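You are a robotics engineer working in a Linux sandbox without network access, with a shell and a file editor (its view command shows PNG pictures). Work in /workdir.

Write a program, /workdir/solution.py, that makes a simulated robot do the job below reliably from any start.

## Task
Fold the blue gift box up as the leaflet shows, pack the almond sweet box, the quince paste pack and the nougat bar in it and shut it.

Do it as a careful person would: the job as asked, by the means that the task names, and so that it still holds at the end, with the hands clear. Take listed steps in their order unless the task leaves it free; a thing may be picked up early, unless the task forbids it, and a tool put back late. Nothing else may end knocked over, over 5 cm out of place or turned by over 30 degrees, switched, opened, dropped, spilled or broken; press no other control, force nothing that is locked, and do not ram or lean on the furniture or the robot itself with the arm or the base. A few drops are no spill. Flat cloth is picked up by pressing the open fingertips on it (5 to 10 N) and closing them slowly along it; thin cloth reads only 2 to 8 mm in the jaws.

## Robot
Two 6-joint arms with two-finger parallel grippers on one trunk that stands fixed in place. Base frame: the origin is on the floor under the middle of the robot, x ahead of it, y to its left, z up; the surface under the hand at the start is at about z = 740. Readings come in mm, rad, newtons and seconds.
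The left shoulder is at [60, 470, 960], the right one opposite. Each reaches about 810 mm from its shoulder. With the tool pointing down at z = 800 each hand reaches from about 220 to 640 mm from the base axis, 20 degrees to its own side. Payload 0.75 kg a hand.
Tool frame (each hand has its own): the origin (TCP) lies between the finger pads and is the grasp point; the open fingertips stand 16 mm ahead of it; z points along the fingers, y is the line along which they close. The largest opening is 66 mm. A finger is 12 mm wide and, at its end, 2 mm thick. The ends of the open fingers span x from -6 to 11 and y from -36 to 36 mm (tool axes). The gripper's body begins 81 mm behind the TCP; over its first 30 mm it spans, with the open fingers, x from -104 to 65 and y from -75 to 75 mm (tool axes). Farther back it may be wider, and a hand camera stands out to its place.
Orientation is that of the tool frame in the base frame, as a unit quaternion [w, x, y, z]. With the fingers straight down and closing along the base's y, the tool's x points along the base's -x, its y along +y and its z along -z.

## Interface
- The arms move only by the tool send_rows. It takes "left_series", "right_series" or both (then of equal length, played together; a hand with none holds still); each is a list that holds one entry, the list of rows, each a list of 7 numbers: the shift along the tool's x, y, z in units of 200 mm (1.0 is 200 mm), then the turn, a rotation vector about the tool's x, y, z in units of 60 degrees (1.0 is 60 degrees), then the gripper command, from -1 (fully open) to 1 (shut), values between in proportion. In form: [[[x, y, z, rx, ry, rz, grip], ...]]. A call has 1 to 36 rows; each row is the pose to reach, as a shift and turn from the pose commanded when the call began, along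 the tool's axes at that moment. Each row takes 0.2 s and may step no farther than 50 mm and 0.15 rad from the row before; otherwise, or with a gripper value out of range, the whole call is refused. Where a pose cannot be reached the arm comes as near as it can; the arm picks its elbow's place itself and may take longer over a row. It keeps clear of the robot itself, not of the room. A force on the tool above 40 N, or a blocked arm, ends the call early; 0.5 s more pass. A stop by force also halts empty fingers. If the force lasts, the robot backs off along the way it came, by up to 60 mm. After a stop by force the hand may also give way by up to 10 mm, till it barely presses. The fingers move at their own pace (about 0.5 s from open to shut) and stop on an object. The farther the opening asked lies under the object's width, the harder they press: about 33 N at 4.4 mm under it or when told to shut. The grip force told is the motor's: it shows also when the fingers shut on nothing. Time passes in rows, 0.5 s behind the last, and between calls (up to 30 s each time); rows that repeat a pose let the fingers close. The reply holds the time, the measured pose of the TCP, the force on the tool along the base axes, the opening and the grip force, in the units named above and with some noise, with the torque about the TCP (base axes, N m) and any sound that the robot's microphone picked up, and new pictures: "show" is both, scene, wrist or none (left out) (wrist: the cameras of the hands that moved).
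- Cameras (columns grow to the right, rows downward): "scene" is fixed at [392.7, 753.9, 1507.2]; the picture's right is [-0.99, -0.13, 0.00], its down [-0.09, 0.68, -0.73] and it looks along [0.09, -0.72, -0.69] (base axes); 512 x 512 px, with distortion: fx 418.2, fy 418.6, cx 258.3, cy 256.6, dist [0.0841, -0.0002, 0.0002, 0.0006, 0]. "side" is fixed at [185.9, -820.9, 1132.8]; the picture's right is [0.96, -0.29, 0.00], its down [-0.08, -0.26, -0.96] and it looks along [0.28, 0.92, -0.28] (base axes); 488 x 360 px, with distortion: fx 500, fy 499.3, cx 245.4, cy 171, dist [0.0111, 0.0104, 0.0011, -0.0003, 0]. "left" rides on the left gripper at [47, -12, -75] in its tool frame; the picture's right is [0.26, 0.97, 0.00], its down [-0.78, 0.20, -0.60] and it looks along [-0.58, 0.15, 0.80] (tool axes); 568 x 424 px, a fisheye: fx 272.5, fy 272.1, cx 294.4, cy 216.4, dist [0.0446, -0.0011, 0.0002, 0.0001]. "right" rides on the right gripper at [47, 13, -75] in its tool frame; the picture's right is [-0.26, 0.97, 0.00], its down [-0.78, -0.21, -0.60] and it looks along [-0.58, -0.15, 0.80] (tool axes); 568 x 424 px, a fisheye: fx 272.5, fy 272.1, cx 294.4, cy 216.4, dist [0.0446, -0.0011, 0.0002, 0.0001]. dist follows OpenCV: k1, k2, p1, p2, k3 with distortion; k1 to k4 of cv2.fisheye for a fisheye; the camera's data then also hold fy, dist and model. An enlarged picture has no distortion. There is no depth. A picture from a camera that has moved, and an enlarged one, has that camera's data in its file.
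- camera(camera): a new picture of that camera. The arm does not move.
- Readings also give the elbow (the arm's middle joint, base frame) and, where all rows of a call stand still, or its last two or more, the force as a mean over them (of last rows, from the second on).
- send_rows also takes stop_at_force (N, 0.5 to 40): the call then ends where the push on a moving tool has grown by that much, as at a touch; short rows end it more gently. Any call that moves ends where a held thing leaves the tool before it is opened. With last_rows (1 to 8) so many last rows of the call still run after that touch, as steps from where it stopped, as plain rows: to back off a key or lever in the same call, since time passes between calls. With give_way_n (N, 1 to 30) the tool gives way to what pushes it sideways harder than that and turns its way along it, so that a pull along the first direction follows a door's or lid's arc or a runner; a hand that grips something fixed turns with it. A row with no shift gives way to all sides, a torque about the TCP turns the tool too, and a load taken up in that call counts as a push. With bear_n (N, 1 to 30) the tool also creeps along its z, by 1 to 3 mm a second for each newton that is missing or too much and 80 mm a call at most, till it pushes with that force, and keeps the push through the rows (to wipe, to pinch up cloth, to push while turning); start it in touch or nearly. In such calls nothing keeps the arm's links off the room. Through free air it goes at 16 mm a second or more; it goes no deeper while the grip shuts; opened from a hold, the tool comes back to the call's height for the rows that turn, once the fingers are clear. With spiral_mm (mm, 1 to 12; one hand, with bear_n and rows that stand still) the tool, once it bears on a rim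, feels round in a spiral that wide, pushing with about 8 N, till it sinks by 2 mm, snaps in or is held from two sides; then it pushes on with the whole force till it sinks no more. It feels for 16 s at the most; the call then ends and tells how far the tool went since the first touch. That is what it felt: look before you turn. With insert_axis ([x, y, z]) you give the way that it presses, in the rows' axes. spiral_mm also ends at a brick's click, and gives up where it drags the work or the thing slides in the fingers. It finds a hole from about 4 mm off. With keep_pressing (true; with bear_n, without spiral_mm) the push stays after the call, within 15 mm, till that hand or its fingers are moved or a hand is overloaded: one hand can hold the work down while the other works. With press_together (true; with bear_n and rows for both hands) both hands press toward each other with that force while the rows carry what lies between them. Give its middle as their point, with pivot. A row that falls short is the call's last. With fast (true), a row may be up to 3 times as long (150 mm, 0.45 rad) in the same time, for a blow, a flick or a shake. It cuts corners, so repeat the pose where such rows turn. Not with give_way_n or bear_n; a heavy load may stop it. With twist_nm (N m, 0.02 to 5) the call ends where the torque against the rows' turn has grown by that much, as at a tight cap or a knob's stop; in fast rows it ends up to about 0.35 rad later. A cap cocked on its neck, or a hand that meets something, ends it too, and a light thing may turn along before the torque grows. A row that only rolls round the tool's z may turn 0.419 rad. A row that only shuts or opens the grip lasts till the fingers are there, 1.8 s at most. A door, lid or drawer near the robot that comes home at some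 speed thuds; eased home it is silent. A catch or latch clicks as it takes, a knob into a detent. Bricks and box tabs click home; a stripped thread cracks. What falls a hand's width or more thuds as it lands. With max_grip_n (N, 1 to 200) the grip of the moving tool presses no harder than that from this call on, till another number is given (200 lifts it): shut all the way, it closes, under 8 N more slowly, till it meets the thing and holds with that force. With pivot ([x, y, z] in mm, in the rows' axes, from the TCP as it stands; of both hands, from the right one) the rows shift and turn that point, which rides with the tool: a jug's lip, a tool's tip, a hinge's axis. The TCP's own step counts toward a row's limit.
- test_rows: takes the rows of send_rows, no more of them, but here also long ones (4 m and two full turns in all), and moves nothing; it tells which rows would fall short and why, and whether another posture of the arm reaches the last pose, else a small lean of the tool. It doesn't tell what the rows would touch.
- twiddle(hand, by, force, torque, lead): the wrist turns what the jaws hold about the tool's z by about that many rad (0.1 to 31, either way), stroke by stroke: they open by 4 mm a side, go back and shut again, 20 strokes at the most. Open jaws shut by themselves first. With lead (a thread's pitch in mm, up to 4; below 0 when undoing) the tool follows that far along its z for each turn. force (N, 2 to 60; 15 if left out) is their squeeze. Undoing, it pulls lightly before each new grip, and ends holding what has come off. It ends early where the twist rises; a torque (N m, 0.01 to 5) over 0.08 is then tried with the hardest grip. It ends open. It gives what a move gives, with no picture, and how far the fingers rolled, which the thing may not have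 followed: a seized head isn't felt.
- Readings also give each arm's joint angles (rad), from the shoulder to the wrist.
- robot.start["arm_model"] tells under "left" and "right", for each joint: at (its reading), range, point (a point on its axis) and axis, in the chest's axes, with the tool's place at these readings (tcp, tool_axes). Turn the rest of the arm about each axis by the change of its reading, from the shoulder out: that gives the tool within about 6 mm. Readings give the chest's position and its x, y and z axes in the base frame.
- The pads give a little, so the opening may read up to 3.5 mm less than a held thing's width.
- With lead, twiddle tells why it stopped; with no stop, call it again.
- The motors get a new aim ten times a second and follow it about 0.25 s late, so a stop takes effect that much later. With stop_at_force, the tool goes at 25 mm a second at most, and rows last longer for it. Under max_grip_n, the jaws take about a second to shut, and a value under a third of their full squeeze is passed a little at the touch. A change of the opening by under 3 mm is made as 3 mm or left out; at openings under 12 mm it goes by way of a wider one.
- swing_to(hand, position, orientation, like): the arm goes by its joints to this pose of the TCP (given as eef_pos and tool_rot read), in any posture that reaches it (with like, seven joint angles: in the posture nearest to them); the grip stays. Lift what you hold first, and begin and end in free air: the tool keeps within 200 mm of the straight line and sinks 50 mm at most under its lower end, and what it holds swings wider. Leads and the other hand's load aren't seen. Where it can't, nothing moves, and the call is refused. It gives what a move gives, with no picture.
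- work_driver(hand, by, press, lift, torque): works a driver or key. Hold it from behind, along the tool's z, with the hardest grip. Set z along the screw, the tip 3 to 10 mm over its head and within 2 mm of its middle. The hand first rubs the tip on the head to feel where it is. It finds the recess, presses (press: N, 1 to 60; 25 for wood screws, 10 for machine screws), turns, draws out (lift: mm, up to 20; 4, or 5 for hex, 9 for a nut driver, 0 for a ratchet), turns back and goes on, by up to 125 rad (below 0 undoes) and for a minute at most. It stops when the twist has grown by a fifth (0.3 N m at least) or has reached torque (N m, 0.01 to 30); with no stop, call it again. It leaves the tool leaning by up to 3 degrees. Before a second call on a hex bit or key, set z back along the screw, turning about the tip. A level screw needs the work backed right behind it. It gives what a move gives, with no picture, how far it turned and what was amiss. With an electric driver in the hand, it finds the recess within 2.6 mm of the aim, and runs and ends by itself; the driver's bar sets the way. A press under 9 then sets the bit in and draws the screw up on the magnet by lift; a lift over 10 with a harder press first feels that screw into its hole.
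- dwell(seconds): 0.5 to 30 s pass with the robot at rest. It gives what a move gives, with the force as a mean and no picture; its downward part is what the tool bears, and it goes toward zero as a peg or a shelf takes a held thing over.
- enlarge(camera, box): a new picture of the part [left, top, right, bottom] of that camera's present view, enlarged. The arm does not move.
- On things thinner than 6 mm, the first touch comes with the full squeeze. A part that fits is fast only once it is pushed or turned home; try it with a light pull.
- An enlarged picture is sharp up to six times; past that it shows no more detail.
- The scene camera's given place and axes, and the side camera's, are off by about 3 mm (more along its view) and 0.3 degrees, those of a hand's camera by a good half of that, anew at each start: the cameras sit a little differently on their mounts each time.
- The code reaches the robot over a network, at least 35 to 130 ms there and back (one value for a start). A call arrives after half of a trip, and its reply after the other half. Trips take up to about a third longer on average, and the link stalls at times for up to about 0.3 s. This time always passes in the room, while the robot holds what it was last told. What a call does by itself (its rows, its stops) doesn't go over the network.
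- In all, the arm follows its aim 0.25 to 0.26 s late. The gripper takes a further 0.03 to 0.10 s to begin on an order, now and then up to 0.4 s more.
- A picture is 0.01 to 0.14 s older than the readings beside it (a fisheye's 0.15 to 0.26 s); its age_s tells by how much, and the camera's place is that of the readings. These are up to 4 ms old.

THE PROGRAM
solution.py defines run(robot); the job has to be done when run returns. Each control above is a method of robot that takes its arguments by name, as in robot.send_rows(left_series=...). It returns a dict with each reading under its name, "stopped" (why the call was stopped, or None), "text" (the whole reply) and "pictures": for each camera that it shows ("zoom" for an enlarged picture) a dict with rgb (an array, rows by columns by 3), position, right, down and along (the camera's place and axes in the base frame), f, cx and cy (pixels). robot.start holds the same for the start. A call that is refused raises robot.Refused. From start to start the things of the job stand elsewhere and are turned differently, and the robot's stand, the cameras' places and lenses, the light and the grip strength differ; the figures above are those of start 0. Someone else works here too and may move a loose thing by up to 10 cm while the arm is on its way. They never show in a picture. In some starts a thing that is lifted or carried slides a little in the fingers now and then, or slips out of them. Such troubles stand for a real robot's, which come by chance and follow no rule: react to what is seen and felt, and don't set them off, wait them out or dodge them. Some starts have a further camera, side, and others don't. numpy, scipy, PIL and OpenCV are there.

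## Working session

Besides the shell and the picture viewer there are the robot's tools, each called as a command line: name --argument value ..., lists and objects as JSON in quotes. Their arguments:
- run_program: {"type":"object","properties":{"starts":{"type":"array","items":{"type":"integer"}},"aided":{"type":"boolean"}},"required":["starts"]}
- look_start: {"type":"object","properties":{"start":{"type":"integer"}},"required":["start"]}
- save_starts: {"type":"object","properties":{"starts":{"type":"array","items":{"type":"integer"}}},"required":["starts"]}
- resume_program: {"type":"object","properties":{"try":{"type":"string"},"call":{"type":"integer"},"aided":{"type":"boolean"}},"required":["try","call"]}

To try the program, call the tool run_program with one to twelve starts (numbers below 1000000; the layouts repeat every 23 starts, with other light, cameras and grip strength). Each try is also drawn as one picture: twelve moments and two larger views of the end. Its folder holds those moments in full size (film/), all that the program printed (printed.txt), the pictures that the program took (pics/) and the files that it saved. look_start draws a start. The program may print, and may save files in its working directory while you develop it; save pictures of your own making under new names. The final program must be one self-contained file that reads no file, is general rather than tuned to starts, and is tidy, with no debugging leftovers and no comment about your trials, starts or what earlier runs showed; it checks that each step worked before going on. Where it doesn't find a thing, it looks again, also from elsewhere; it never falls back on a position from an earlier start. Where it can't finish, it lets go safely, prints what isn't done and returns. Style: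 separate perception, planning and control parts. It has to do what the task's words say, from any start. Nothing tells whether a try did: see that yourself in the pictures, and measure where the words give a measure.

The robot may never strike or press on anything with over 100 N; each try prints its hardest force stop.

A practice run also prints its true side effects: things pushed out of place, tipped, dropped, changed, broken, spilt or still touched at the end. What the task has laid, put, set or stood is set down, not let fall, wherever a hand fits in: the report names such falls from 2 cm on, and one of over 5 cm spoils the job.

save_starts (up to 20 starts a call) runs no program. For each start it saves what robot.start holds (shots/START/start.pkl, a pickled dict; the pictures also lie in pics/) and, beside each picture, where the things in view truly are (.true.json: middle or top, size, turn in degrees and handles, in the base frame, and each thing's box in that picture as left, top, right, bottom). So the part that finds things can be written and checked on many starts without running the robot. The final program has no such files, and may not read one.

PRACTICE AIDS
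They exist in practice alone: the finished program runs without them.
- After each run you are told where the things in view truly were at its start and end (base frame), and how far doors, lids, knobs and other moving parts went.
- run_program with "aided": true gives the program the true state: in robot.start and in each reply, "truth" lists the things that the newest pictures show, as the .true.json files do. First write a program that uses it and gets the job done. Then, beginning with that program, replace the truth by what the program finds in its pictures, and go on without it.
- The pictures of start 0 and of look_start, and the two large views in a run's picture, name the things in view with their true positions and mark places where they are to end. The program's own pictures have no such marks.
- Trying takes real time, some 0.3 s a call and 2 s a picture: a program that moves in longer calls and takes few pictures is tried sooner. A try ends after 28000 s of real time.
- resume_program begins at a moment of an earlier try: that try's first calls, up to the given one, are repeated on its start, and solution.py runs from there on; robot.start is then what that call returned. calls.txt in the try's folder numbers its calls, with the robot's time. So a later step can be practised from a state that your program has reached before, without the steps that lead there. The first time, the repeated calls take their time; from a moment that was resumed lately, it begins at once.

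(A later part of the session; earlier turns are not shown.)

```bash
cd /workdir && cat src/job.py; cat src/dev.py; cat x/f1.py mk.sh dry.sh
```

```text
# ---------------------------------------------------------------- control: the single steps
SETTING_TIME = 10.0  # for which a crease is held overbent, so that it keeps more of the bend


class Steps(Hands):
    """Each step notes the angles that it is going to leave as soon as it is at the panel."""

    def survey(self):
        """Finds the blank, and calibrates both hands on it. Returns whether all views agree."""
        views = []
        for arm in (self.left, self.right):
            self.park(arm.other)
            found = 0
            for index in range(len(SURVEY[arm.name])):
                self.fly(arm, survey_view(arm.name, index, self.box))
                picture = arm.look()
                seen, weight, share = fit_blank(picture, spot_blank(picture)[0])
                if share > 0.6:
                    views.append((picture, seen, weight))
                    found += 1
                    if len(views) == 1:
                        self.box = levelled(picture.pose @ seen)
            if found < 4:
                return False
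        self.park(self.right)
        self.box, misfits = calibrate({"left": self.left, "right": self.right}, views)
        note("views", len(views), np.array(misfits), self.box[:2, 3], yaw_of(self.box))
        return np.sort(misfits)[-2] < 12

    def pry(self, name):
        """Lifts a flat panel's edge: one fingertip stands on the crease, the other presses on the
        cut edge, and the hand tilts."""
        arm, wide = self.left, min(FULL_GAP, PRYING[name][1] + 5)

        def pose(angle, gap):
            return self.box @ prying(name, wide, angle, gap)

        self.approach(arm, raised(pose(-2.3, wide), 60), raised(pose(-2.3, wide), 8), wide)
        self.angles[name] = 21
        arm.settle()
        arm.move([pose(-2.3, wide)] * 2, push=[-3 * EZ, -16 * EZ], step=3)
        arm.move(pose(-2.3, wide - 4.5), gap=0, push=-16 * EZ, stay=6, max_grip_n=9)
        gap = arm.gap
        arm.move([pose(a, gap) for a in sweep(-2.3, 15, step=4)], push=-18 * EZ)
        arm.move([pose(a, gap) for a in sweep(15, 53, step=6)], push=-20 * EZ)
        arm.move([pose(a, gap) for a in sweep(53, 22, step=6)], push=-14 * EZ)
        arm.move([pose(22, FULL_GAP)] * 2, gap=FULL_GAP, push=[-8 * EZ, -3 * EZ], max_grip_n=200)
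        self.lift_off(arm)

    def raise_front(self):
        arm, at = self.right, self.box @ crease("front", {}, 30)

        def through(force, *keys):
            way = sweep(*keys)
            arm.move([at @ lifting(*key, flip=-1) for key in way], step=9, gap=way[:, 3],
                     push=[at[:3, :3] @ turn(-EY, a)[:3, :3] @ [0, 0, force] for a in way[:, 1]])

        self.hold_down(self.left, pressing([38, 0, CARD], 25, 0, 90))
        start = at @ lifting(70, 4, 38, flip=-1)
        self.approach(arm, raised(start, 10), start, FULL_GAP)
        self.angles.update({"front": 90, "left front ear": -40, "right front ear": -40})
        arm.settle()
        through(0, (70, 4, 38, 66), (51, 5, 38, 66))
        through(2, (51, 5, 38, 66), (48, 45, 42, 66), (48, 100, 42, 40), (48, 136, 45, 26))
        through(9, (48, 136, 45, 26), (48, 152, 45, 26))
        self.link.wait(1.5 * SETTING_TIME)
        through(0, (48, 148, 45, 26), (50, 75, 42, 40), (90, 70, 42, 40))
        self.park(arm)

    def take_lid(self):
        """Slips a finger under the tuck flap, and on under the lid."""
        arm, gap = self.left, 56
        at = self.box @ crease("tuck", {}, 0)
        self.approach(arm, raised(at @ lifting(66, 4, 50, gap), 10), at @ lifting(66, 4, 50, gap), gap)
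        arm.settle()
        arm.move(at @ lifting(42, 5, 50, gap), step=5)
        arm.move(self.box @ under_tuck(15, 22, gap), step=8)
        arm.move([self.box @ under_tuck(tuck, 76, gap) for tuck in (15, 0)], step=8)
        arm.move([self.box @ lid_grip(12, 25) @ frame(pos=[0, 1.5 - g / 2, 0]) for g in (42, 28, 14, 3)],
                 gap=[42, 28, 14, 0], stay=3)
        if not 1 < arm.gap < 6:
            raise Mishap("the jaws have not shut on the lid")

    def raise_back(self):
        """Stands the back wall up by the lid."""
        arm, out = self.left, self.box[:3, 0]

        def through(*keys):
            """Keys are (back wall's angle, lid's slope, pull along the lid, push across the wall, push down)."""
            way = sweep(*keys)
            arm.move([self.box @ lid_grip(b, s) for b, s in way[:, :2]], step=10,
                     push=[pull * (cd(s) * out + sd(s) * EZ) + push * (cd(b) * EZ - sd(b) * out) - down * EZ
                           for b, s, pull, push, down in way])

        keys = [(12, 25, 0, 0, 0), (35, 35, 3, 1.5, 0), (55, 35, 3, 2, 0), (60, 22, 2, 2, 0), (88, 42, 0, 2.5, 5),
                (102, 56, 0, 1.5, 8)]
        self.hold_down(self.right, pressing([10, 25, CARD], 28, 145, 0))
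        back, slope = self.angles["back"], self.angles["back"] + self.angles["lid"]
        if slope < 20 and back < 20:
            self.take_lid()
        else:
            self.approach(arm, self.box @ lid_grip(back, slope, 185), self.box @ lid_grip(back, slope), 50)
            arm.jaws(0, rows=4)
            keys = [(back, slope, 0, 0, 0)] + [key for key in keys if key[0] > min(back, 100)]
        self.angles.update({"back": 90, "lid": -28, "tuck": 11, "left back ear": -40, "right back ear": -40})
        through(*keys)
        self.let_go()
        through(keys[-1], (112, 68, 0, 0.5, 8), (135, 90, 0, 0, 6))
        through((135, 90, 0, 0, 6), (150, 103, 0, 0, 18))
        self.link.wait(1.5 * SETTING_TIME)
        through((150, 103, 0, 0, 4), (125, 97, 0, 0, 1), (88, 62, 0, 0, 1))
        arm.jaws(30)
        arm.move(self.box @ lid_grip(88, 62, 185), step=20)

    def hold_for(self, side):
        """The right hand holds the box while the left one builds that side."""
        if side == "right":
            self.hold_down(self.right, pressing([-10, 64, CARD], 38, 92, 25))
        else:
            self.hold_front(self.right, 25, 12)

    def fold_ear(self, side, wall, to=148):
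        arm, name, wall_angle = self.left, f"{side} {wall} ear", np.clip(self.angles[wall], 80, 88)

        def pose(angle):
            return self.box @ behind_ear(side, wall, wall_angle, angle)[0]

        self.hold_for(side)
        start = min(self.angles[name] - 19, 45)
        self.approach(arm, drawn_back(pose(start), 100), pose(start), behind_ear(side, wall, 90, start)[1])
        self.angles[name] = 88
        stops = [start] + [angle for angle in (10, 45, 90, to) if angle > start]
        for way in (sweep(a, b, step=10) for a, b in zip(stops, stops[1:])):
            arm.move([pose(a) for a in way], gap=[behind_ear(side, wall, 90, a)[1] for a in way], step=9)
        self.link.wait(SETTING_TIME)
        aside = frame(pos=SIDE[side] * 20 * self.box[:3, 1]) @ pose(105)
        arm.move([pose(a) for a in sweep(to, 105, step=15)] + [aside], step=15)
        self.lift_off(arm, 60)

    def expect_flap(self, side, outer, rim, inner):
        self.angles.update({f"{side} outer": outer, f"{side} rim": rim, f"{side} inner": inner})

    def lift_flap(self, side):
        """Bends the outer wall up from under the inner one, so that the flap stays off the table."""
        arm = self.left

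        def through(*keys, step=7, speed=12):
            way = sweep(*keys, step=step)
            arm.move([self.box @ under_flap(side, *key) for key in way], gap=way[:, 5], step=speed)

        self.hold_for(side)
        start = [self.box @ astride(side, x, z, 45, 66) for x, z in ((142, 15), (138, 4), (113, 4))]
        self.approach(arm, start[0], start[1], FULL_GAP)
        self.expect_flap(side, 40, 5, 26)
        arm.settle()
        arm.move(start[2], step=6)
        through((0, 0, 15, 20, 45, 66), (30, 8, 28, 20, 45, 66))
        through((30, 8, 28, 20, 45, 66), (60, 15, 35, 22, 40, 66), (90, 22, 42, 24, 30, 50))
        through((90, 22, 42, 24, 30, 50), (35, 5, 25, 22, 45, 66), (25, 0, 10, -15, 45, 66), step=12, speed=20)

    def crease_rim(self, side):
        """Pushes the flap upright by the corner between rim and inner wall, and presses the rim down.

        Without this, the inner wall's crease takes nearly the whole turn and the tabs stay too high.
        """
        arm = self.left

        def pose(*key):
            return self.box @ butting(side, *key)

        self.hold_for(side)
        self.approach(arm, pose(100, 42, 60), pose(75, 38, 60), 0)
        self.expect_flap(side, 52, 48, 26)
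        arm.move([pose(*key) for key in sweep((75, 38, 60), (48, 46, 60), (30, 60, 58), (10, 68.5, 56))], step=10)
        arm.settle()
        keys = [(1.2, 70.8, 50), (-0.5, 70.8, 42), (-2.3, 70.2, 32), (-4, 68.2, 18), (-4.5, 65, 0)]
        arm.move([pose(*key) for key in keys], step=3,
                 push=[force * pose(*key)[:3, 2] for key, force in zip(keys, (4, 10, 15, 17, 17))])
        self.link.wait(SETTING_TIME / 2)
        arm.move([arm.goal, pose(0, 75, 0), pose(25, 85, 10), pose(70, 90, 30)], step=15)

    def roll_flap(self, side):
        """One finger stands the outer wall up, the other turns the inner wall down into the box."""
        arm = self.left

        def through(*keys, step):
            way = sweep(*keys, step=step)
            arm.move([self.box @ astride(side, *key) for key in way], gap=way[:, 3], step=10)

        self.hold_for(side)
        self.fly(arm, self.box @ astride(side, 100, 25, 65, 66), gap=FULL_GAP)
        self.expect_flap(side, 90, 85, 95)
        through((100, 25, 65, 66), (58, 37, 65, 66), (16, 43, 65, 66), (4, 50, 40, 58), (2.5, 55, 15, 54),
                (2.5, 52, 0, 51), (2.5, 35, 0, 50), (2.5, 22, 0, 42), (2.5, 15, 0, 34), step=6)
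        through((2.5, 15, 0, 34), (3.5, 16, -3, 24), (4.5, 17.5, -5, 14), step=4)
        arm.move(self.box @ astride(side, 2.5, 17.5, -2, 10), gap=0, stay=5)
        note("   pinch", arm.gap)
        arm.move([self.box @ astride(side, x, z, 0, 26) for x, z in [(10, 17)] * 3 + [(10, 78), (45, 120)]], gap=26)

    def press_rim(self, side):
        """Presses the tabs home."""
        arm = self.left
        over, on = (self.box @ butting(side, -3.5, z, -8, 180) for z in (78, 65))
        self.hold_for(side)
        self.fly(arm, over, gap=0)
        arm.settle(1)
        arm.move([raised(on, 2), on], push=[-3 * EZ, -20 * EZ], step=2, stay=2)
        arm.move([on, raised(over, 6)])

    def start_wing(self, arm):
        """Bends a wing part of the way in the jaws: a mere push would only swing the lid."""
        lid, name = self.angles["lid"], f"{arm.name} wing"
        now = (lid, self.angles[name])
        self.take(arm, wing_grip(arm.name, *now), gap=60)
        self.angles.update({"lid": -22, name: 52})
        arm.move([self.box @ wing_grip(arm.name, *key) for key in sweep(now, (-18, now[1] + 15), (-16, 96))])
        self.link.wait(SETTING_TIME / 2)
        arm.move([self.box @ wing_grip(arm.name, *key) for key in sweep((-16, 96), (-22, 52))])
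        self.release(arm, 55)

    def fold_wing(self, arm, to):
        """One finger turns the wing forwards while the other goes behind the lid; they pinch it."""
        lid, name, pinch = self.angles["lid"], f"{arm.name} wing", 4.5 + 42 * sd(to)

        def through(*keys, step=7):
            way = sweep(*keys, step=step)
            arm.move([self.box @ behind_wing(arm.name, *key) for key in way], gap=way[:, 4], step=12)

        start = (lid - 3, min(self.angles[name] - 28, 50), 36, 0, 60)
        pose = self.box @ behind_wing(arm.name, *start)
        self.approach(arm, drawn_back(pose, 40), pose, 50)
        self.angles[name] = 88
        through(start, (lid, 60, 35, 0, 66), (lid, 90, 34, 0, 66))
        through((lid, 90, 34, 0, 66), (lid, 125, 38, 0, 50))
        through((lid, 125, 38, 0, 50), (lid + 2, 145, 42, 0, 34), (lid + 4, to, 42, 0, pinch))
        self.link.wait(SETTING_TIME)
        through((lid + 4, to, 42, 0, pinch), (lid + 4, 125, 44, 0, 60), (lid + 2, 90, 44, 0, 66),
                (lid + 2, 60, 52, 0, 66), step=14)
        arm.move(drawn_back(arm.goal, 50))

    def fold_tuck(self):
        arm, now = self.left, (self.angles["lid"], self.angles["tuck"])
        self.hold_front(self.right)
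        self.take(arm, tuck_grip(*now), gap=FULL_GAP)
        self.angles.update(lid=-22, tuck=48)
        arm.move([self.box @ tuck_grip(*key) for key in sweep(now, (-22, 104))])
        arm.move([self.box @ tuck_grip(*key) for key in sweep((-22, 104), (-22, 52), step=10)])
        self.release(arm, 60)

    def shut_lid(self):
        """Pinches the corner between lid and tuck, leads the tuck in, and presses the lid down.

        The right hand stands behind the box, which would otherwise slide away from the push on the tuck.
        """
        arm = self.left

        def through(pose, *keys):
            way = sweep(*keys, step=5)
            arm.move([self.box @ pose(*key[:-1]) for key in way], gap=way[:, -2], step=10,
                     push=[key[-1] * self.box[:3, :3] @ [sd(key[0]), 0, -cd(key[0])] for key in way])

        self.make_room(arm)
        lid, tuck = self.angles["lid"], self.angles["tuck"]
        start = (lid - 4, tuck - 14, -10, 60, 0)
        pose = self.box @ on_tuck(*start[:-1])
        self.approach(arm, raised(pose, 30), pose, 60)
        through(on_tuck, start, (lid + 14, 68, -10, 60, 2))
        through(on_tuck, (lid + 14, 68, -10, 60, 2), (20, 90, -8, 60, 3))
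        self.angles.update(lid=90, tuck=90)
        aside = self.box @ frame(pos=[0, -110, 20]) @ behind_box(25)
        self.fly(self.right, aside, gap=0)
        self.right.move([self.box @ behind_box(clear) for clear in (20, 1)], step=20)
        self.right.settle(1)
        through(on_tuck, (20, 90, -8, 60, 3), (32, 112, -2, 54, 5))
        through(on_tuck, (32, 112, -2, 54, 5), (45, 113, 11, 43, 4))
        through(on_lid, (45, 11, 43, 4), (56, 22, 43, 3))
        through(on_lid, (56, 22, 43, 3), (67, 31, 43, 3))
        through(on_lid, (67, 31, 43, 3), (69, 22, 66, 0))
        through(on_lid, (69, 22, 66, 0), (93, 12, 66, 0))
        arm.move(arm.goal, push=-6 * EZ)
        self.right.move([self.box @ behind_box(25), aside])
        self.link.wait(SETTING_TIME)
        arm.move(raised(arm.goal, 50))
        self.park(self.right)

    def pack(self, name):
        arm, size = self.right, ITEMS[name].size
        self.make_room(arm)
        place = self.find(name)
        grip = picking(arm.chain, place, size)
        self.fly(arm, raised(grip, 50), gap=size[1] + 18)
        self.closer(name, place)
        arm.move(grip)
        arm.settle()
        arm.jaws(0, rows=7, max_grip_n=6.5)
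        arm.move(raised(grip, 60), carrying=True)
        goal = self.box @ in_box(name) @ item_grip(size)
        self.fly(arm, raised(goal, 100), then=[raised(goal, 72)], carrying=True)
        arm.settle(1)
        self.in_hand(name)
        arm.move(raised(goal, 20), step=15, carrying=True)
        arm.settle(1)
        arm.move(goal, step=7, stay=1)
        arm.jaws(size[1] + 5, max_grip_n=200)
        arm.move([drawn_back(goal, 25), raised(drawn_back(goal, 25), 70)], step=15)
        self.contents[name] = in_box(name)
        self.park(arm)


# ---------------------------------------------------------------- the job
TRIES = 4


class Job(Steps):
    def attempt(self, what, station, step, done):
        """Does a step at a station, and looks; again if it is not done."""
        for _ in range(TRIES):
            if done():
                return
            try:
                self.bring(station)
                step()
            except Mishap as mishap:
                print(f"Trying to {what}: {mishap}")
                self.withdraw()
            self.look()
        if not done():
            raise Trouble(f"could not {what}")

    def bend(self, name, least, station, step):
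        self.attempt(f"fold the panel '{name}'", station, step, lambda: self.angles[name] > least)

    def find_blank(self):
        if not any(self.survey() for _ in range(TRIES)):
            raise Trouble("the flat box is not to be seen")
        self.look()

    def lift_edges(self):
        for name, station in (("left inner", "flaps"), ("right inner", "flaps"), ("front", "ends"), ("tuck", "ends")):
            self.bend(name, 11, station, lambda: self.pry(name))

    def raise_walls(self):
        self.bend("front", 76, "ends", self.raise_front)
        self.bend("back", 76, "back", self.raise_back)

    def build_side(self, side):
        outer, rim, inner = (f"{side} {part}" for part in ("outer", "rim", "inner"))

        def curl():
            return self.angles[rim] + self.angles[inner]

        for wall in ("back", "front"):
            self.bend(f"{side} {wall} ear", 70, side, lambda: self.fold_ear(side, wall))
        self.bend(outer, 25, side, lambda: self.lift_flap(side))
        self.attempt(f"crease the {side} wall's rim", side, lambda: self.crease_rim(side), lambda: curl() > 50)
        clicks = self.link.clicks
        self.attempt(f"roll the {side} inner wall in", side, lambda: self.roll_flap(side),
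                     lambda: self.angles[outer] > 78 and curl() > 155)
        self.press_rim(side)
        self.attempt(f"press the {side} tabs home", side, lambda: self.press_rim(side),
                     lambda: self.link.clicks > clicks)
        built = dict.fromkeys((outer, rim, inner, f"{side} front ear", f"{side} back ear"), 90.0)
        self.locked.update(built)
        self.angles.update(built)
        self.seen.update(built)

    def pack_items(self):
        for name in ITEMS:
            self.attempt(f"pack the {name}", "packing", lambda: self.pack(name), lambda: name in self.contents)

    def fold_lid_flaps(self):
        def right_wing():
            self.hold_front(self.left)
            if self.angles["right wing"] < 35:
                self.start_wing(self.right)
            self.fold_wing(self.right, 161 if self.seen["right wing"] < 65 else 166)
            self.park(self.right)

        def start_left_wing():
            self.hold_front(self.right)
            self.start_wing(self.left)

        def left_wing():
            self.hold_front(self.right)
            self.fold_wing(self.left, 161 if self.seen["left wing"] < 65 else 166)

        self.bend("right wing", 78, "lid", right_wing)
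        self.bend("left wing", 35, "lid", start_left_wing)
        self.bend("tuck", 35, "lid", self.fold_tuck)
        self.bend("left wing", 78, "lid", left_wing)

    def shut(self):
        self.bend("lid", 84, "lid", self.shut_lid)

    def stages(self):
        return [("find the flat box", self.find_blank),
                ("lift the edges of its flaps", self.lift_edges),
                ("raise its front and back walls", self.raise_walls),
                ("build its right side", lambda: self.build_side("right")),
                ("build its left side", lambda: self.build_side("left")),
                ("pack the sweets", self.pack_items),
                ("fold the lid's wings and tuck flap", self.fold_lid_flaps),
                ("shut the lid", self.shut)]


# ================================================================ DEV
import pickle, base64, time, traceback
np.set_printoptions(precision=1, suppress=True, linewidth=200)
def note(*a): print(*[round(float(x),1) if isinstance(x,(float,np.floating)) else x for x in a])
class Proxy:
    def __init__(s, r, n=0): s.r=r; s.n=n; s.start=r.start; s.Refused=r.Refused; s.last=r.start; s.trace=False; s.job=None
    def __getattr__(s, k):
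        f=getattr(s.r,k)
        def g(**kw):
            s.n+=1; out=f(**kw)
            if 'truth' in out: s.last=out
            for l in out['text'].split('\n'):
                if any(w in l.lower() for w in('sound','click','heard','thud','short','buckl')): print('   !',s.n,l[:90])
            if out.get('stopped') and 'left the tool' not in out['stopped']: print('   stop',s.n,out['stopped'][11:75])
            return out
        return g
def short(n): return ''.join(w[0] for w in n.split()).upper() if ' ' in n else n
TN={'front wall':'front','back wall':'back','wall top':'rim','outer wall':'outer','inner wall':'inner','lid wing':'wing','tuck flap':'tuck'}
def truth_angles(j):
    o={}
    for t in j.robot.last.get('truth',[]):
        if 'now' in t:
            n=t['name'].replace('blue gift box ','')
            for a,b in TN.items(): n=n.replace(a,b)
            o[n]=t['now']
    return o
def truth_box(j):
    T={t['name']:t for t in j.robot.last.get('truth',[])}; t=T.get('blue gift box')
    if t is None: return None,0
    ax=[(np.degrees(np.arctan2(T[k]['axis'][1],T[k]['axis'][0]))+d) for k,d in(('blue gift box front wall',-90),('blue gift box back wall',90),('blue gift box left outer wall',0)) if k in T]
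    y=t['yaw']+90; y=y+np.mean([wrap(a-y) for a in ax]) if ax else y
    return on_table(t['centre'][0],t['centre'][1],y),t['tilt']
def sync(j):
    B,_=truth_box(j); j.box=j.G@B; j.angles.update({k:v for k,v in truth_angles(j).items() if k in PANELS})
TITEMS={}
def true_item(j,name):
    name=name.split()[0]
    for t in j.robot.last.get('truth',[]):
        if t['name'].startswith(name): TITEMS[name]=t
    t=TITEMS.get(name) or {'almond':dict(centre=[588,-241,761],size=[80,45,18],yaw=-126),'quince':dict(centre=[520,-186,761],size=[70,40,18],yaw=-135),'nougat':dict(centre=[457,-137,762],size=[95,30,20],yaw=-125)}[name]
    return j.G@frame(pos=[0,0,t['centre'][2]-t['size'][2]/2-740])@on_table(*t['centre'][:2],t['yaw']),t['size']
def items(j):
    B=truth_box(j)[0]
    if B is not None: print('   items',[(t['name'][0],*apply(inv(B),t['centre']).round().tolist(),round(wrap(2*(t['yaw']-yaw_of(B)))/2),t['tilt']) for t in j.robot.last.get('truth',[]) if t['name'][:6] in('almond','quince','nougat')])
SEEN={}
def say(j,arm,tag='',across=0):
    B,tilt=truth_box(j); A=truth_angles(j); d=inv(j.box)@getattr(j,'G',np.eye(4))@B if B is not None else np.eye(4)
    print(f'#{j.robot.n}',tag,arm.name[0],apply(inv(j.box)@arm.pose,[0,across*arm.side*arm.gap/2,TIP]),'F',(j.box[:3,:3].T@arm.force).round(0).astype(int),'g%.0f'%arm.gap,
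          'dB',np.r_[d[:2,3],yaw_of(d)].round(0).astype(int),'t%.0f'%tilt if tilt else '',' '.join(f'{short(k)}={v:.0f}' for k,v in sorted(A.items()) if abs(v-SEEN.get(k,0))>1.5))
    SEEN.update({k:v for k,v in A.items() if abs(v-SEEN.get(k,0))>1.5})
def save(j,name):
    st={k:v for k,v in j.__dict__.items() if k not in('link','left','right','holder','pictures')}; st['holder']=j.holder and j.holder.name
    arms={a.name:{k:v for k,v in a.__dict__.items() if k not in('link','readings','chain','other')} for a in(j.left,j.right)}
    R=j.link.robot; start={k:R.start[k] for k in('arm_model','chest position')}; start['pictures']={h:{**R.start['pictures'][h],'rgb':np.zeros((424,568,0))} for h in HANDS}
    st['clicks']=j.link.clicks
    pickle.dump((R.n,st,arms,start,{k:v for k,v in j.link.readings.items() if k not in('pictures','truth','text')}),open(f'state_{name}.pkl','wb'))
def shot(j,cam='side',c=(0,0,50),r=170):
    d=j.cams.get(cam) or j.cams['scene']; cam=cam if cam in j.cams else 'scene'; p=Picture(d); x,y=p.project(apply(j.box,c)); k=p.focal[0]*r/np.linalg.norm(apply(j.box,c)-p.pose[:3,3]); w,h=p.size
    j.robot.enlarge(camera=cam,box=[int(max(0,x-k)),int(max(0,y-k*h/w)),int(min(w,x+k)),int(min(h,y+k*h/w))])
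_move=Arm.move; TRACE=set()
def move(self,goals,*a,**k):
    r=_move(self,goals,*a,**k)
    if not TRACE: return
    import inspect
    f=inspect.stack(0)[1]
    if f.function in TRACE: say(JOB,self,f'{f.function}:{f.lineno-f.frame.f_code.co_firstlineno}')
    return r
Arm.move=move
def trace(*n): TRACE.clear(); TRACE.update(n)
def packed_pic(p): return {**p.__dict__,'rgb':cv2.imencode('.png',p.rgb)[1].tobytes()}
def true_items(j): return {t['name']:(j.G@frame(pos=[0,0,t['centre'][2]-t['size'][2]/2-740])@on_table(*t['centre'][:2],t['yaw']),t['tilt']) for t in j.robot.last.get('truth',[]) if t['name'] in ITEMS}
def record(j,kind,pics,**more):
    B,tilt=truth_box(j); pickle.dump(dict(pics=[packed_pic(p) for p in pics],box=None if B is None else j.G@B,known=truth_angles(j),items=true_items(j),**more),open(f'{kind}_{j.robot.n:04d}.pkl','wb'))
Hands.robot=property(lambda s:s.link.robot); Hands.readings=property(lambda s:s.link.readings); Hands.G=np.eye(4)
_track=track_box; LAST={}
def track_box(views,box,angles,free,before):
    out=_track(views,box,angles,free,before); LAST.update(views=views,args=(box,dict(angles),free,before),out=out); return out
_view=Hands.view
def view(j,arm,hidden=()):
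    v=_view(j,arm,hidden); v.hidden=[*arm.other.bodies(),*[apply(j.box@p,item_corners(n,3)) for n,p in j.contents.items()],*hidden]; LAST['view']=v; TRUE.update(truth_angles(j)); return v
Hands.view=view; TRUE={}; FALLBACK=True
_look=Hands.look
def look(j):
    t=time.process_time(); TRUE.clear(); LAST.pop('out',None)
    try: _look(j)
    except Trouble:
        if not(FALLBACK and TRUE): raise
    B,tilt=truth_box(j); b,a,s=LAST['out']; free=LAST['args'][2]; txt=''
    if B is not None:
        if not hasattr(j,'gauged'): j.G=b@inv(B); j.gauged=True; txt='G %s'%np.r_[(b-B)[:2,3],yaw_of(j.G)]
        e=inv(j.G@B)@b; txt+=' e(%.0f %.0f %.0f)'%(*e[:2,3],yaw_of(e)); A={k:v for k,v in TRUE.items() if k in PANELS}
        def err(k):
            if k.endswith('inner'): r=k[:-5]+'rim'; return a[k]+a[r]-A[k]-A.get(r,a[r])
            return 0 if k.endswith('rim') or k in j.locked else a[k]-A[k]
        txt+=' t%.0f'%tilt if tilt else ''
        txt+=' '+' '.join(f'{short(k)}={v:.0f}'+(f'({err(k):+.0f})' if abs(err(k))>4 else '') for k,v in sorted(A.items()) if abs(v-SEEN.get(k,0))>4 or abs(err(k))>7); SEEN.update({k:v for k,v in A.items() if abs(v-SEEN.get(k,0))>4})
        if FALLBACK and(apart(j.G@B,b)>7 or max(abs(err(k)) for k in A)>18 or s<.7):
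            txt+=' SYNC'; j.box=j.G@B; j.angles.update(A); j.seen=dict(j.angles)
    else: txt=' '.join(f'{short(k)}={a[k]:.0f}' for k in LAST['args'][3])
    record(j,'look',[v.picture for v in LAST['views']],hidden=[v.hidden for v in LAST['views']],args=LAST['args'],out=LAST['out'],true=dict(TRUE)); save(j,'%04d'%j.robot.n)
    print(f'#{j.robot.n} {b[0,3]:.0f},{b[1,3]:.0f},{yaw_of(b):.0f} {s:.2f}'+('x%d'%len(LAST['views']) if len(LAST['views'])>2 else ''),txt)
Hands.look=look
_glance=Hands.glance
def glance(j,arm,hidden=()):
    LAST.pop('view',None)
    try: _glance(j,arm,hidden)
    finally:
        if 'view' in LAST:
            v=LAST['view']; s,area=v.agreement(j.box,j.angles); record(j,'glance',[v.picture],hidden=[v.hidden],args=(j.box,dict(j.angles)))
            if s<.88: print('   glance %.2f %d'%(s,area))
Hands.glance=glance
def begin(robot):
    if STATE is None:
        j=Job(Proxy(robot)); j.cams={k:{**v,'rgb':np.zeros(v['rgb'].shape[:2]+(0,))} for k,v in robot.start['pictures'].items() if k in('scene','side')}; j.stage=0; return j
    n,st,arms,start,rd=pickle.loads(base64.b64decode(STATE)); p=Proxy(robot,n); p.start={**rd,**robot.start,**start}
    j=Job(p); j.link.clicks=st.pop('clicks'); j.__dict__.update(st); j.holder=j.holder and getattr(j,j.holder)
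    for h in arms: getattr(j,h).__dict__.update(arms[h])
    SEEN.update(j.angles)
    return j
def stages(j,upto=99):
    for i,(what,stage) in enumerate(j.stages()):
        if j.stage<=i<upto: j.stage=i; stage(); j.stage=i+1; print('==',i,'t=%.0f'%j.readings['time_s'])
def run(robot):
    global JOB
    j=JOB=begin(robot)
    try: experiment(j)
    except Trouble as e: print('TROUBLE',e)
    except Exception: print(traceback.format_exc()[-900:])
def find(j,name):
    arm=j.right
    j.fly(arm,for_hand('right',viewing(rolled(0,0,0),[450,210,760],320)),gap=66); record(j,'far',[arm.look()])
    return true_item(j,name)[0]
def closer(j,name,place): record(j,'close',[j.right.look()],name=name)
def in_hand(j,name): record(j,'hand',[j.right.look()],name=name)
Steps.find=find; Steps.closer=closer; Steps.in_hand=in_hand
def experiment(j): stages(j)
#!/bin/sh
# mk.sh experiment.py [state.pkl]
cd /workdir; cat src/geo.py src/see.py src/track.py src/item.py src/arm.py src/plan.py src/work.py src/job.py src/dev.py > solution.py
if [ -n "$2" ]; then echo "STATE='$(base64 -w0 $2)'" >> solution.py; python3 -c "import pickle,sys;print('resume call',pickle.load(open('$2','rb'))[0])"; else echo "STATE=None" >> solution.py; fi
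cat $1 >> solution.py; python3 -m py_compile solution.py
python3 tools/dry.py "$@" 2>&1 | tr ';' '\n' | grep -v '^ *[a-z_]*:[0-9]*$' | grep -v '^ *$' | cut -c1-200
```

```bash
cd /workdir && cat tools/replay_cal.py tools/h.py tools/mont.py; ls runs/061_start1 | head -40; ls runs/061_start1/pics | head -50; cat runs/061_start1/printed.txt | head -20; cat runs/061_start1/pics/$(ls runs/061_start1/pics | grep left.json | sed -n 2p)
```

```text
import sys,glob,json; sys.path.insert(0,'/workdir/tools')
from lib import *
np.set_printoptions(precision=1)
def loadpic(f):
    c=json.load(open(f.replace('.png','.json'))); c['rgb']=cv2.imread(f)[...,::-1]; return Picture(c)
class R: pass
def fake(start):
    r=R(); r.start=pickle.load(open(f'/workdir/shots/{start%23}/start.pkl','rb')); rd=dict(r.start); return {h:Arm(r,rd,h) for h in HANDS}
if __name__=='__main__':
  for run in sys.argv[1:]:
    arms=fake(int(run.split('start')[1])); views=[]
    for f in sorted(glob.glob(f'/workdir/runs/{run}/pics/*_left.png')+glob.glob(f'/workdir/runs/{run}/pics/*_right.png'))[2:]:
        p=loadpic(f); p.hand='left' if 'left' in f else 'right'; a=arms[p.hand]; p.tool=p.pose@inv(a.camera); p.gap=66; p.given=p.pose; p.q=a.chain.posture(p.tool)
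        B,sc=spot_blank(p); seen,w,sh=fit_blank(p,B)
        if sh>0.6: views.append((p,seen,w,0))
        else: print('  bad',f[-14:],B[:2,3],yaw_of(B),sc,sh)
    box,res=calibrate(arms,views); print(run,box[:2,3],round(yaw_of(box),2),np.array(res))
    for a in arms.values(): print('   ',a.name,np.degrees(a.offset),a.mount[:3,3])
exec(open('/workdir/tools/srch.py').read())
import json,glob
PLAT=(170,890)
base={'front':90,'back':89,**{f'{s} {n}':90 for s in HANDS for n in('outer','rim','inner','front ear','back ear')}}
def run(seq,B,h):
    c=CH[h]; q=c.posture(B@seq[0]); Q=[]; ok=True; R=[]
    for P in seq:
        q=c.solve(B@P,q); Q.append(q); ok&=c.reaches(B@P,q); p=c.links(q)[1]; R.append(np.linalg.norm(p[4]-p[1]))
    Q=np.degrees(Q); return f'{"" if ok else "X"} j4 {Q[:,3].min():.0f}..{Q[:,3].max():.0f} j5 {Q[:,4].min():.0f}..{Q[:,4].max():.0f} j6 {Q[:,5].min():.0f}..{Q[:,5].max():.0f} r{max(R):.0f}'
def things(n):
    T={}
    for f in glob.glob(f'/workdir/shots/{n}/**/*.true.json',recursive=True):
        d=json.load(open(f))
        for t in (d if isinstance(d,list) else d['things']): T[t['name']]=t
    return T
import sys, cv2, numpy as np
def mont(files, cols, out, scale=1.0, label=True):
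    ims=[cv2.imread(f) for f in files]
    ims=[(i if i is not None else np.zeros((100,100,3),np.uint8)) for i in ims]
    h=max(i.shape[0] for i in ims); w=max(i.shape[1] for i in ims)
    rows=(len(ims)+cols-1)//cols
    M=np.zeros((rows*h,cols*w,3),np.uint8)
    for k,(i,f) in enumerate(zip(ims,files)):
        i=i.copy()
        if label: cv2.putText(i,f[-32:],(3,14),0,0.45,(0,255,255),1)
        M[(k//cols)*h:(k//cols)*h+i.shape[0],(k%cols)*w:(k%cols)*w+i.shape[1]]=i
    if scale!=1: M=cv2.resize(M,None,fx=scale,fy=scale,interpolation=cv2.INTER_AREA if scale<1 else cv2.INTER_CUBIC)
    cv2.imwrite(out,M)
if __name__=='__main__':
    mont(sys.argv[4:],int(sys.argv[2]),sys.argv[1],float(sys.argv[3]))
calls.txt
film
film.png
glance_0054.pkl
glance_0067.pkl
glance_0084.pkl
glance_0102.pkl
glance_0120.pkl
glance_0139.pkl
glance_0157.pkl
glance_0176.pkl
glance_0189.pkl
glance_0207.pkl
look_0051.pkl
look_0064.pkl
look_0081.pkl
look_0099.pkl
look_0117.pkl
look_0136.pkl
look_0154.pkl
look_0173.pkl
look_0186.pkl
look_0204.pkl
look_0221.pkl
pics
printed.txt
solution.py
state_0051.pkl
state_0064.pkl
state_0081.pkl
state_0099.pkl
state_0117.pkl
state_0136.pkl
state_0154.pkl
state_0173.pkl
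state_0186.pkl
state_0204.pkl
state_0221.pkl
000_left.json
000_left.png
000_right.json
000_right.png
000_scene.json
000_scene.png
000_side.json
000_side.png
005_left.json
005_left.png
009_left.json
009_left.png
013_left.json
013_left.png
017_left.json
017_left.png
021_left.json
021_left.png
025_left.json
025_left.png
029_left.json
029_left.png
035_right.json
035_right.png
038_right.json
038_right.png
042_right.json
042_right.png
046_right.json
046_right.png
050_right.json
050_right.png
054_right.json
054_right.png
058_right.json
058_right.png
064_left.json
064_left.png
068_left.json
068_left.png
072_left.json
072_left.png
081_left.json
081_left.png
084_left.json
084_left.png
088_left.json
088_left.png
101_left.json
101_left.png
views 13 [ 8.9  8.9 11.6 11.6  9.9  5.9  2.6  3.6  5.7  1.7  2.   1.5  1.6] [330.  249.5] 10.1
#51 332,240,10 0.97 G [-11.8  -3.7   0.5] e(-0 -0 -0) 
== 0 t=102
#64 348,257,1 0.97  e(0 -1 -0) 
   stop 71 row 2 (left hand): the force on the tool passed its limit at 47 
Trying to fold the panel 'left inner': stopped in row 2 (left hand): the force on the tool passed its limit at 47 N (the readings are from after the stop); the commanded pose is now the measured one
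#81 349,256,1 0.97  e(1 -1 -0) 
   stop 89 row 2 (left hand): the force on the tool passed its limit at 45 
Trying to fold the panel 'left inner': stopped in row 2 (left hand): the force on the tool passed its limit at 45 N (the readings are from after the stop); the commanded pose is now the measured one
#99 349,254,1 0.97  e(0 -1 -0) 
   stop 107 row 2 (left hand): the force on the tool passed its limit at 47 
Trying to fold the panel 'left inner': stopped in row 2 (left hand): the force on the tool passed its limit at 47 N (the readings are from after the stop); the commanded pose is now the measured one
#117 349,254,1 0.97  e(1 -1 0) 
#136 349,254,1 0.97  e(-0 -1 0) LI=23(+5)
#154 344,249,1 0.97  e(0 -0 -0) 
#173 339,240,1 0.97  e(-0 -1 -0) 
#186 351,265,1 0.97  e(0 -1 0) 
#204 347,259,1 0.97  e(1 -2 -0) 
#221 341,254,2 0.97  e(0 -0 -0) 
TROUBLE could not fold the panel 'right inner'
{"position": [268.5, 137.4, 1020.8], "right": [-0.2592, 0.9658, -0.0014], "down": [0.773, 0.2084, 0.5993], "along": [0.5791, 0.1542, -0.8006], "f": 272.5, "cx": 294.4, "cy": 216.4, "fy": 272.1, "dist": [0.0446, -0.0011, 0.0002, 0.0001], "model": "fisheye", "age_s": 0.207}
```

```bash
cd /workdir && cat tools/lib.py | head -40; cat tools/srch.py | head -20; for s in 1 2 6 8 14 20; do head -2 runs/061_start$s/printed.txt | cut -c1-170; done; python3 tools/mont.py view/m.png 4 0.6 $(ls runs/061_start1/pics/*_left.png | sed -n 2,8p) $(ls runs/061_start1/pics/*_right.png | sed -n 2,8p)
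```

```text
"""exec the parts into one namespace + clearance model (dev only)"""
import os,pickle
for _f in ('geo','see','track','item','arm','plan'):
    if os.path.exists(f'/workdir/src/{_f}.py'): exec(compile(open(f'/workdir/src/{_f}.py').read(),_f,'exec'))
np.set_printoptions(precision=1,suppress=True,linewidth=200)
ST=pickle.load(open('/workdir/shots/0/start.pkl','rb'))
CH={h:Chain(ST['arm_model'][h],np.array([0,0,960.])) for h in HANDS}
def _box(x,y,z,d=6):
    g=[np.linspace(a,b,max(2,int((b-a)/d)+1)) for a,b in(x,y,z)]; P=np.stack(np.meshgrid(*g),-1).reshape(-1,3)
    return P[((P==P.min(0))|(P==P.max(0))).any(1)]
def _finger():
    P=[]
    for z in np.arange(16,-73,-3.):
        w=np.interp(z,[-72,-48,16],[27,27,6]); t=np.interp(z,[-72,-35,16],[25,24,1.8])
        c=np.interp(z,[-48,16],[0,2.6])
        for x in np.linspace(-w,w,max(3,int(w/2))): P+=[(x+c,0,z),(x+c,t,z)]
        for y in np.linspace(0,t,max(2,int(t/4))): P+=[(w+c,y,z),(c-w,y,z)]
    return np.array(P)
_F=_finger(); _a=np.linspace(0,6.28,20)
_W=np.array([(36*np.cos(a),36*np.sin(a),z) for a in _a for z in np.arange(-96,-240,-10)])
def parts(gap,hand):
    s=SIDE[hand]; cy=(-25,0) if s>0 else (0,25)
    return {'f+':_F+[0,gap/2,0],'f-':_F*[1,-1,1]-[0,gap/2,0],'rail':_box((-22,22),(-76,76),(-96,-72)),'cam':_box((35,58),cy,(-95,-72)),'hous':_box((-125,-70),(-22,22),(-135,-90)),'wrist':_W}
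def poly_d(o,P):
    a=o; b=np.roll(o,-1,0); d=b-a; t=np.clip(((P[:,None]-a)*d).sum(-1)/np.maximum((d*d).sum(-1),1e-9),0,1)
    dist=np.linalg.norm(P[:,None]-a-t[...,None]*d,axis=-1).min(1)
    c=((a[:,1]>P[:,None,1])!=(b[:,1]>P[:,None,1]))&(P[:,None,0]<a[:,0]+(P[:,None,1]-a[:,1])*d[:,0]/np.where(d[:,1]==0,1e-9,d[:,1]))
    return np.where(c.sum(1)%2==1,0,dist)
def short(n): return ''.join(w[0] for w in n.split()).upper() if ' ' in n else n
def clear(hand,P,gap,angles,B,other=None,lim=12):
    """P in box frame. other=(hand,P,gap)"""
    out=[]; F=fold(angles); W=B@P; q=CH[hand].posture(W); ok=CH[hand].reaches(W,q); pts=CH[hand].links(q)[1]
    G={k:apply(P,v) for k,v in parts(gap,hand).items()}
    G['fore']=apply(inv(B),np.array([pts[2]*s+pts[4]*(1-s) for s in np.linspace(0,1,15)]))
    for k,X in G.items():
        r=32 if k=='fore' else 0
        if X[:,2].min()-r<lim: out.append('%s/table %.0f'%(k,X[:,2].min()-r))
        Xw=apply(B,X); d=np.linalg.norm(np.stack([np.maximum(Xw[:,0]-PLAT[0],0),np.maximum(Xw[:,2]-PLAT[1],0)]),axis=0).min()-r
        if d<25: out.append('%s/plat %.0f'%(k,d))
        for n,(_,_,_,o) in PANELS.items():
exec(open('/workdir/tools/lib.py').read())
from scipy.spatial import cKDTree
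import itertools
def _fill(o,d=5):
    g=np.stack(np.meshgrid(np.arange(o[:,0].min(),o[:,0].max()+1,d),np.arange(o[:,1].min(),o[:,1].max()+1,d)),-1).reshape(-1,2)
    e=np.array([p for p,_ in edge_points(o,4)]+list(o)); P=np.vstack([g[poly_d(o,g)==0],e]); return np.c_[P,np.full(len(P),1.5)]
FILL={n:_fill(p[3]) for n,p in PANELS.items()}
def cloud(states,skip=()):
    out=[]; global CLOUDN; CLOUDN=[]
    for a in states:
        F=fold(a); N=[n for n in PANELS if np.abs(F[n]-np.eye(4)).max()>1e-6 and n not in skip]
        out+=[apply(F[n],FILL[n]) for n in N]; CLOUDN+=sum([[short(n)]*len(FILL[n]) for n in N],[])
    return cKDTree(np.vstack(out))
_PC={}
def body(hand,gap):
    if (hand,gap) not in _PC:
        p=parts(gap,hand); p={k:v[::2] for k,v in p.items()}; _PC[hand,gap]=(np.vstack(list(p.values())),np.concatenate([[k]*len(v) for k,v in p.items()]))
    return _PC[hand,gap]
def hands_tree(L): return cKDTree(np.vstack([apply(P,body(h,g)[0]) for h,P,g in L]))
def score(hand,P,gap,B,tree=None,others=None,tipfree=0,reach=590):
views 13 [ 8.9  8.9 11.6 11.6  9.9  5.9  2.6  3.6  5.7  1.7  2.   1.5  1.6] [330.  249.5] 10.1
#51 332,240,10 0.97 G [-11.8  -3.7   0.5] e(-0 -0 -0) 
views 14 [3.1 1.9 2.  1.6 2.7 1.6 1.4 1.5 1.7 1.1 1.6 1.3 1.  1.1] [385.6 145.8] -35.9
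#51 386,146,-36 0.98 G [-1.4 -1.8 -0.3] e(0 0 -0) 
views 11 [3.7 3.3 1.1 1.4 1.5 1.8 1.6 4.  2.5 4.8 2.3] [437.1 232.9] 11.9
#51 437,234,12 0.98 G [ 6.6 -4.2 -0.6] e(-0 0 -0) 
views 14 [4.2 1.9 2.2 3.7 1.4 2.  2.9 1.7 1.5 3.9 3.7 1.8 4.3 2. ] [294.4 206.3] 18.1
#51 295,205,18 0.98 G [ 4.6 -0.9 -0.3] e(0 -0 0) 
views 13 [3.2 1.2 1.8 2.5 1.3 1.8 2.2 2.7 2.3 2.4 1.7 2.8 1.5] [312.8  24. ] -7.5
#51 313,24,-8 0.99 G [ 0.  -0.6 -0. ] e(-0 -0 -0) 
views 13 [3.5 2.3 2.1 2.8 2.2 3.4 0.9 3.2 3.1 3.7 1.8 4.7 3.7] [389.2  33.5] 63.0
#51 390,33,63 0.98 G [ 4.7 -3.5 -0.9] e(0 0 0) 
```

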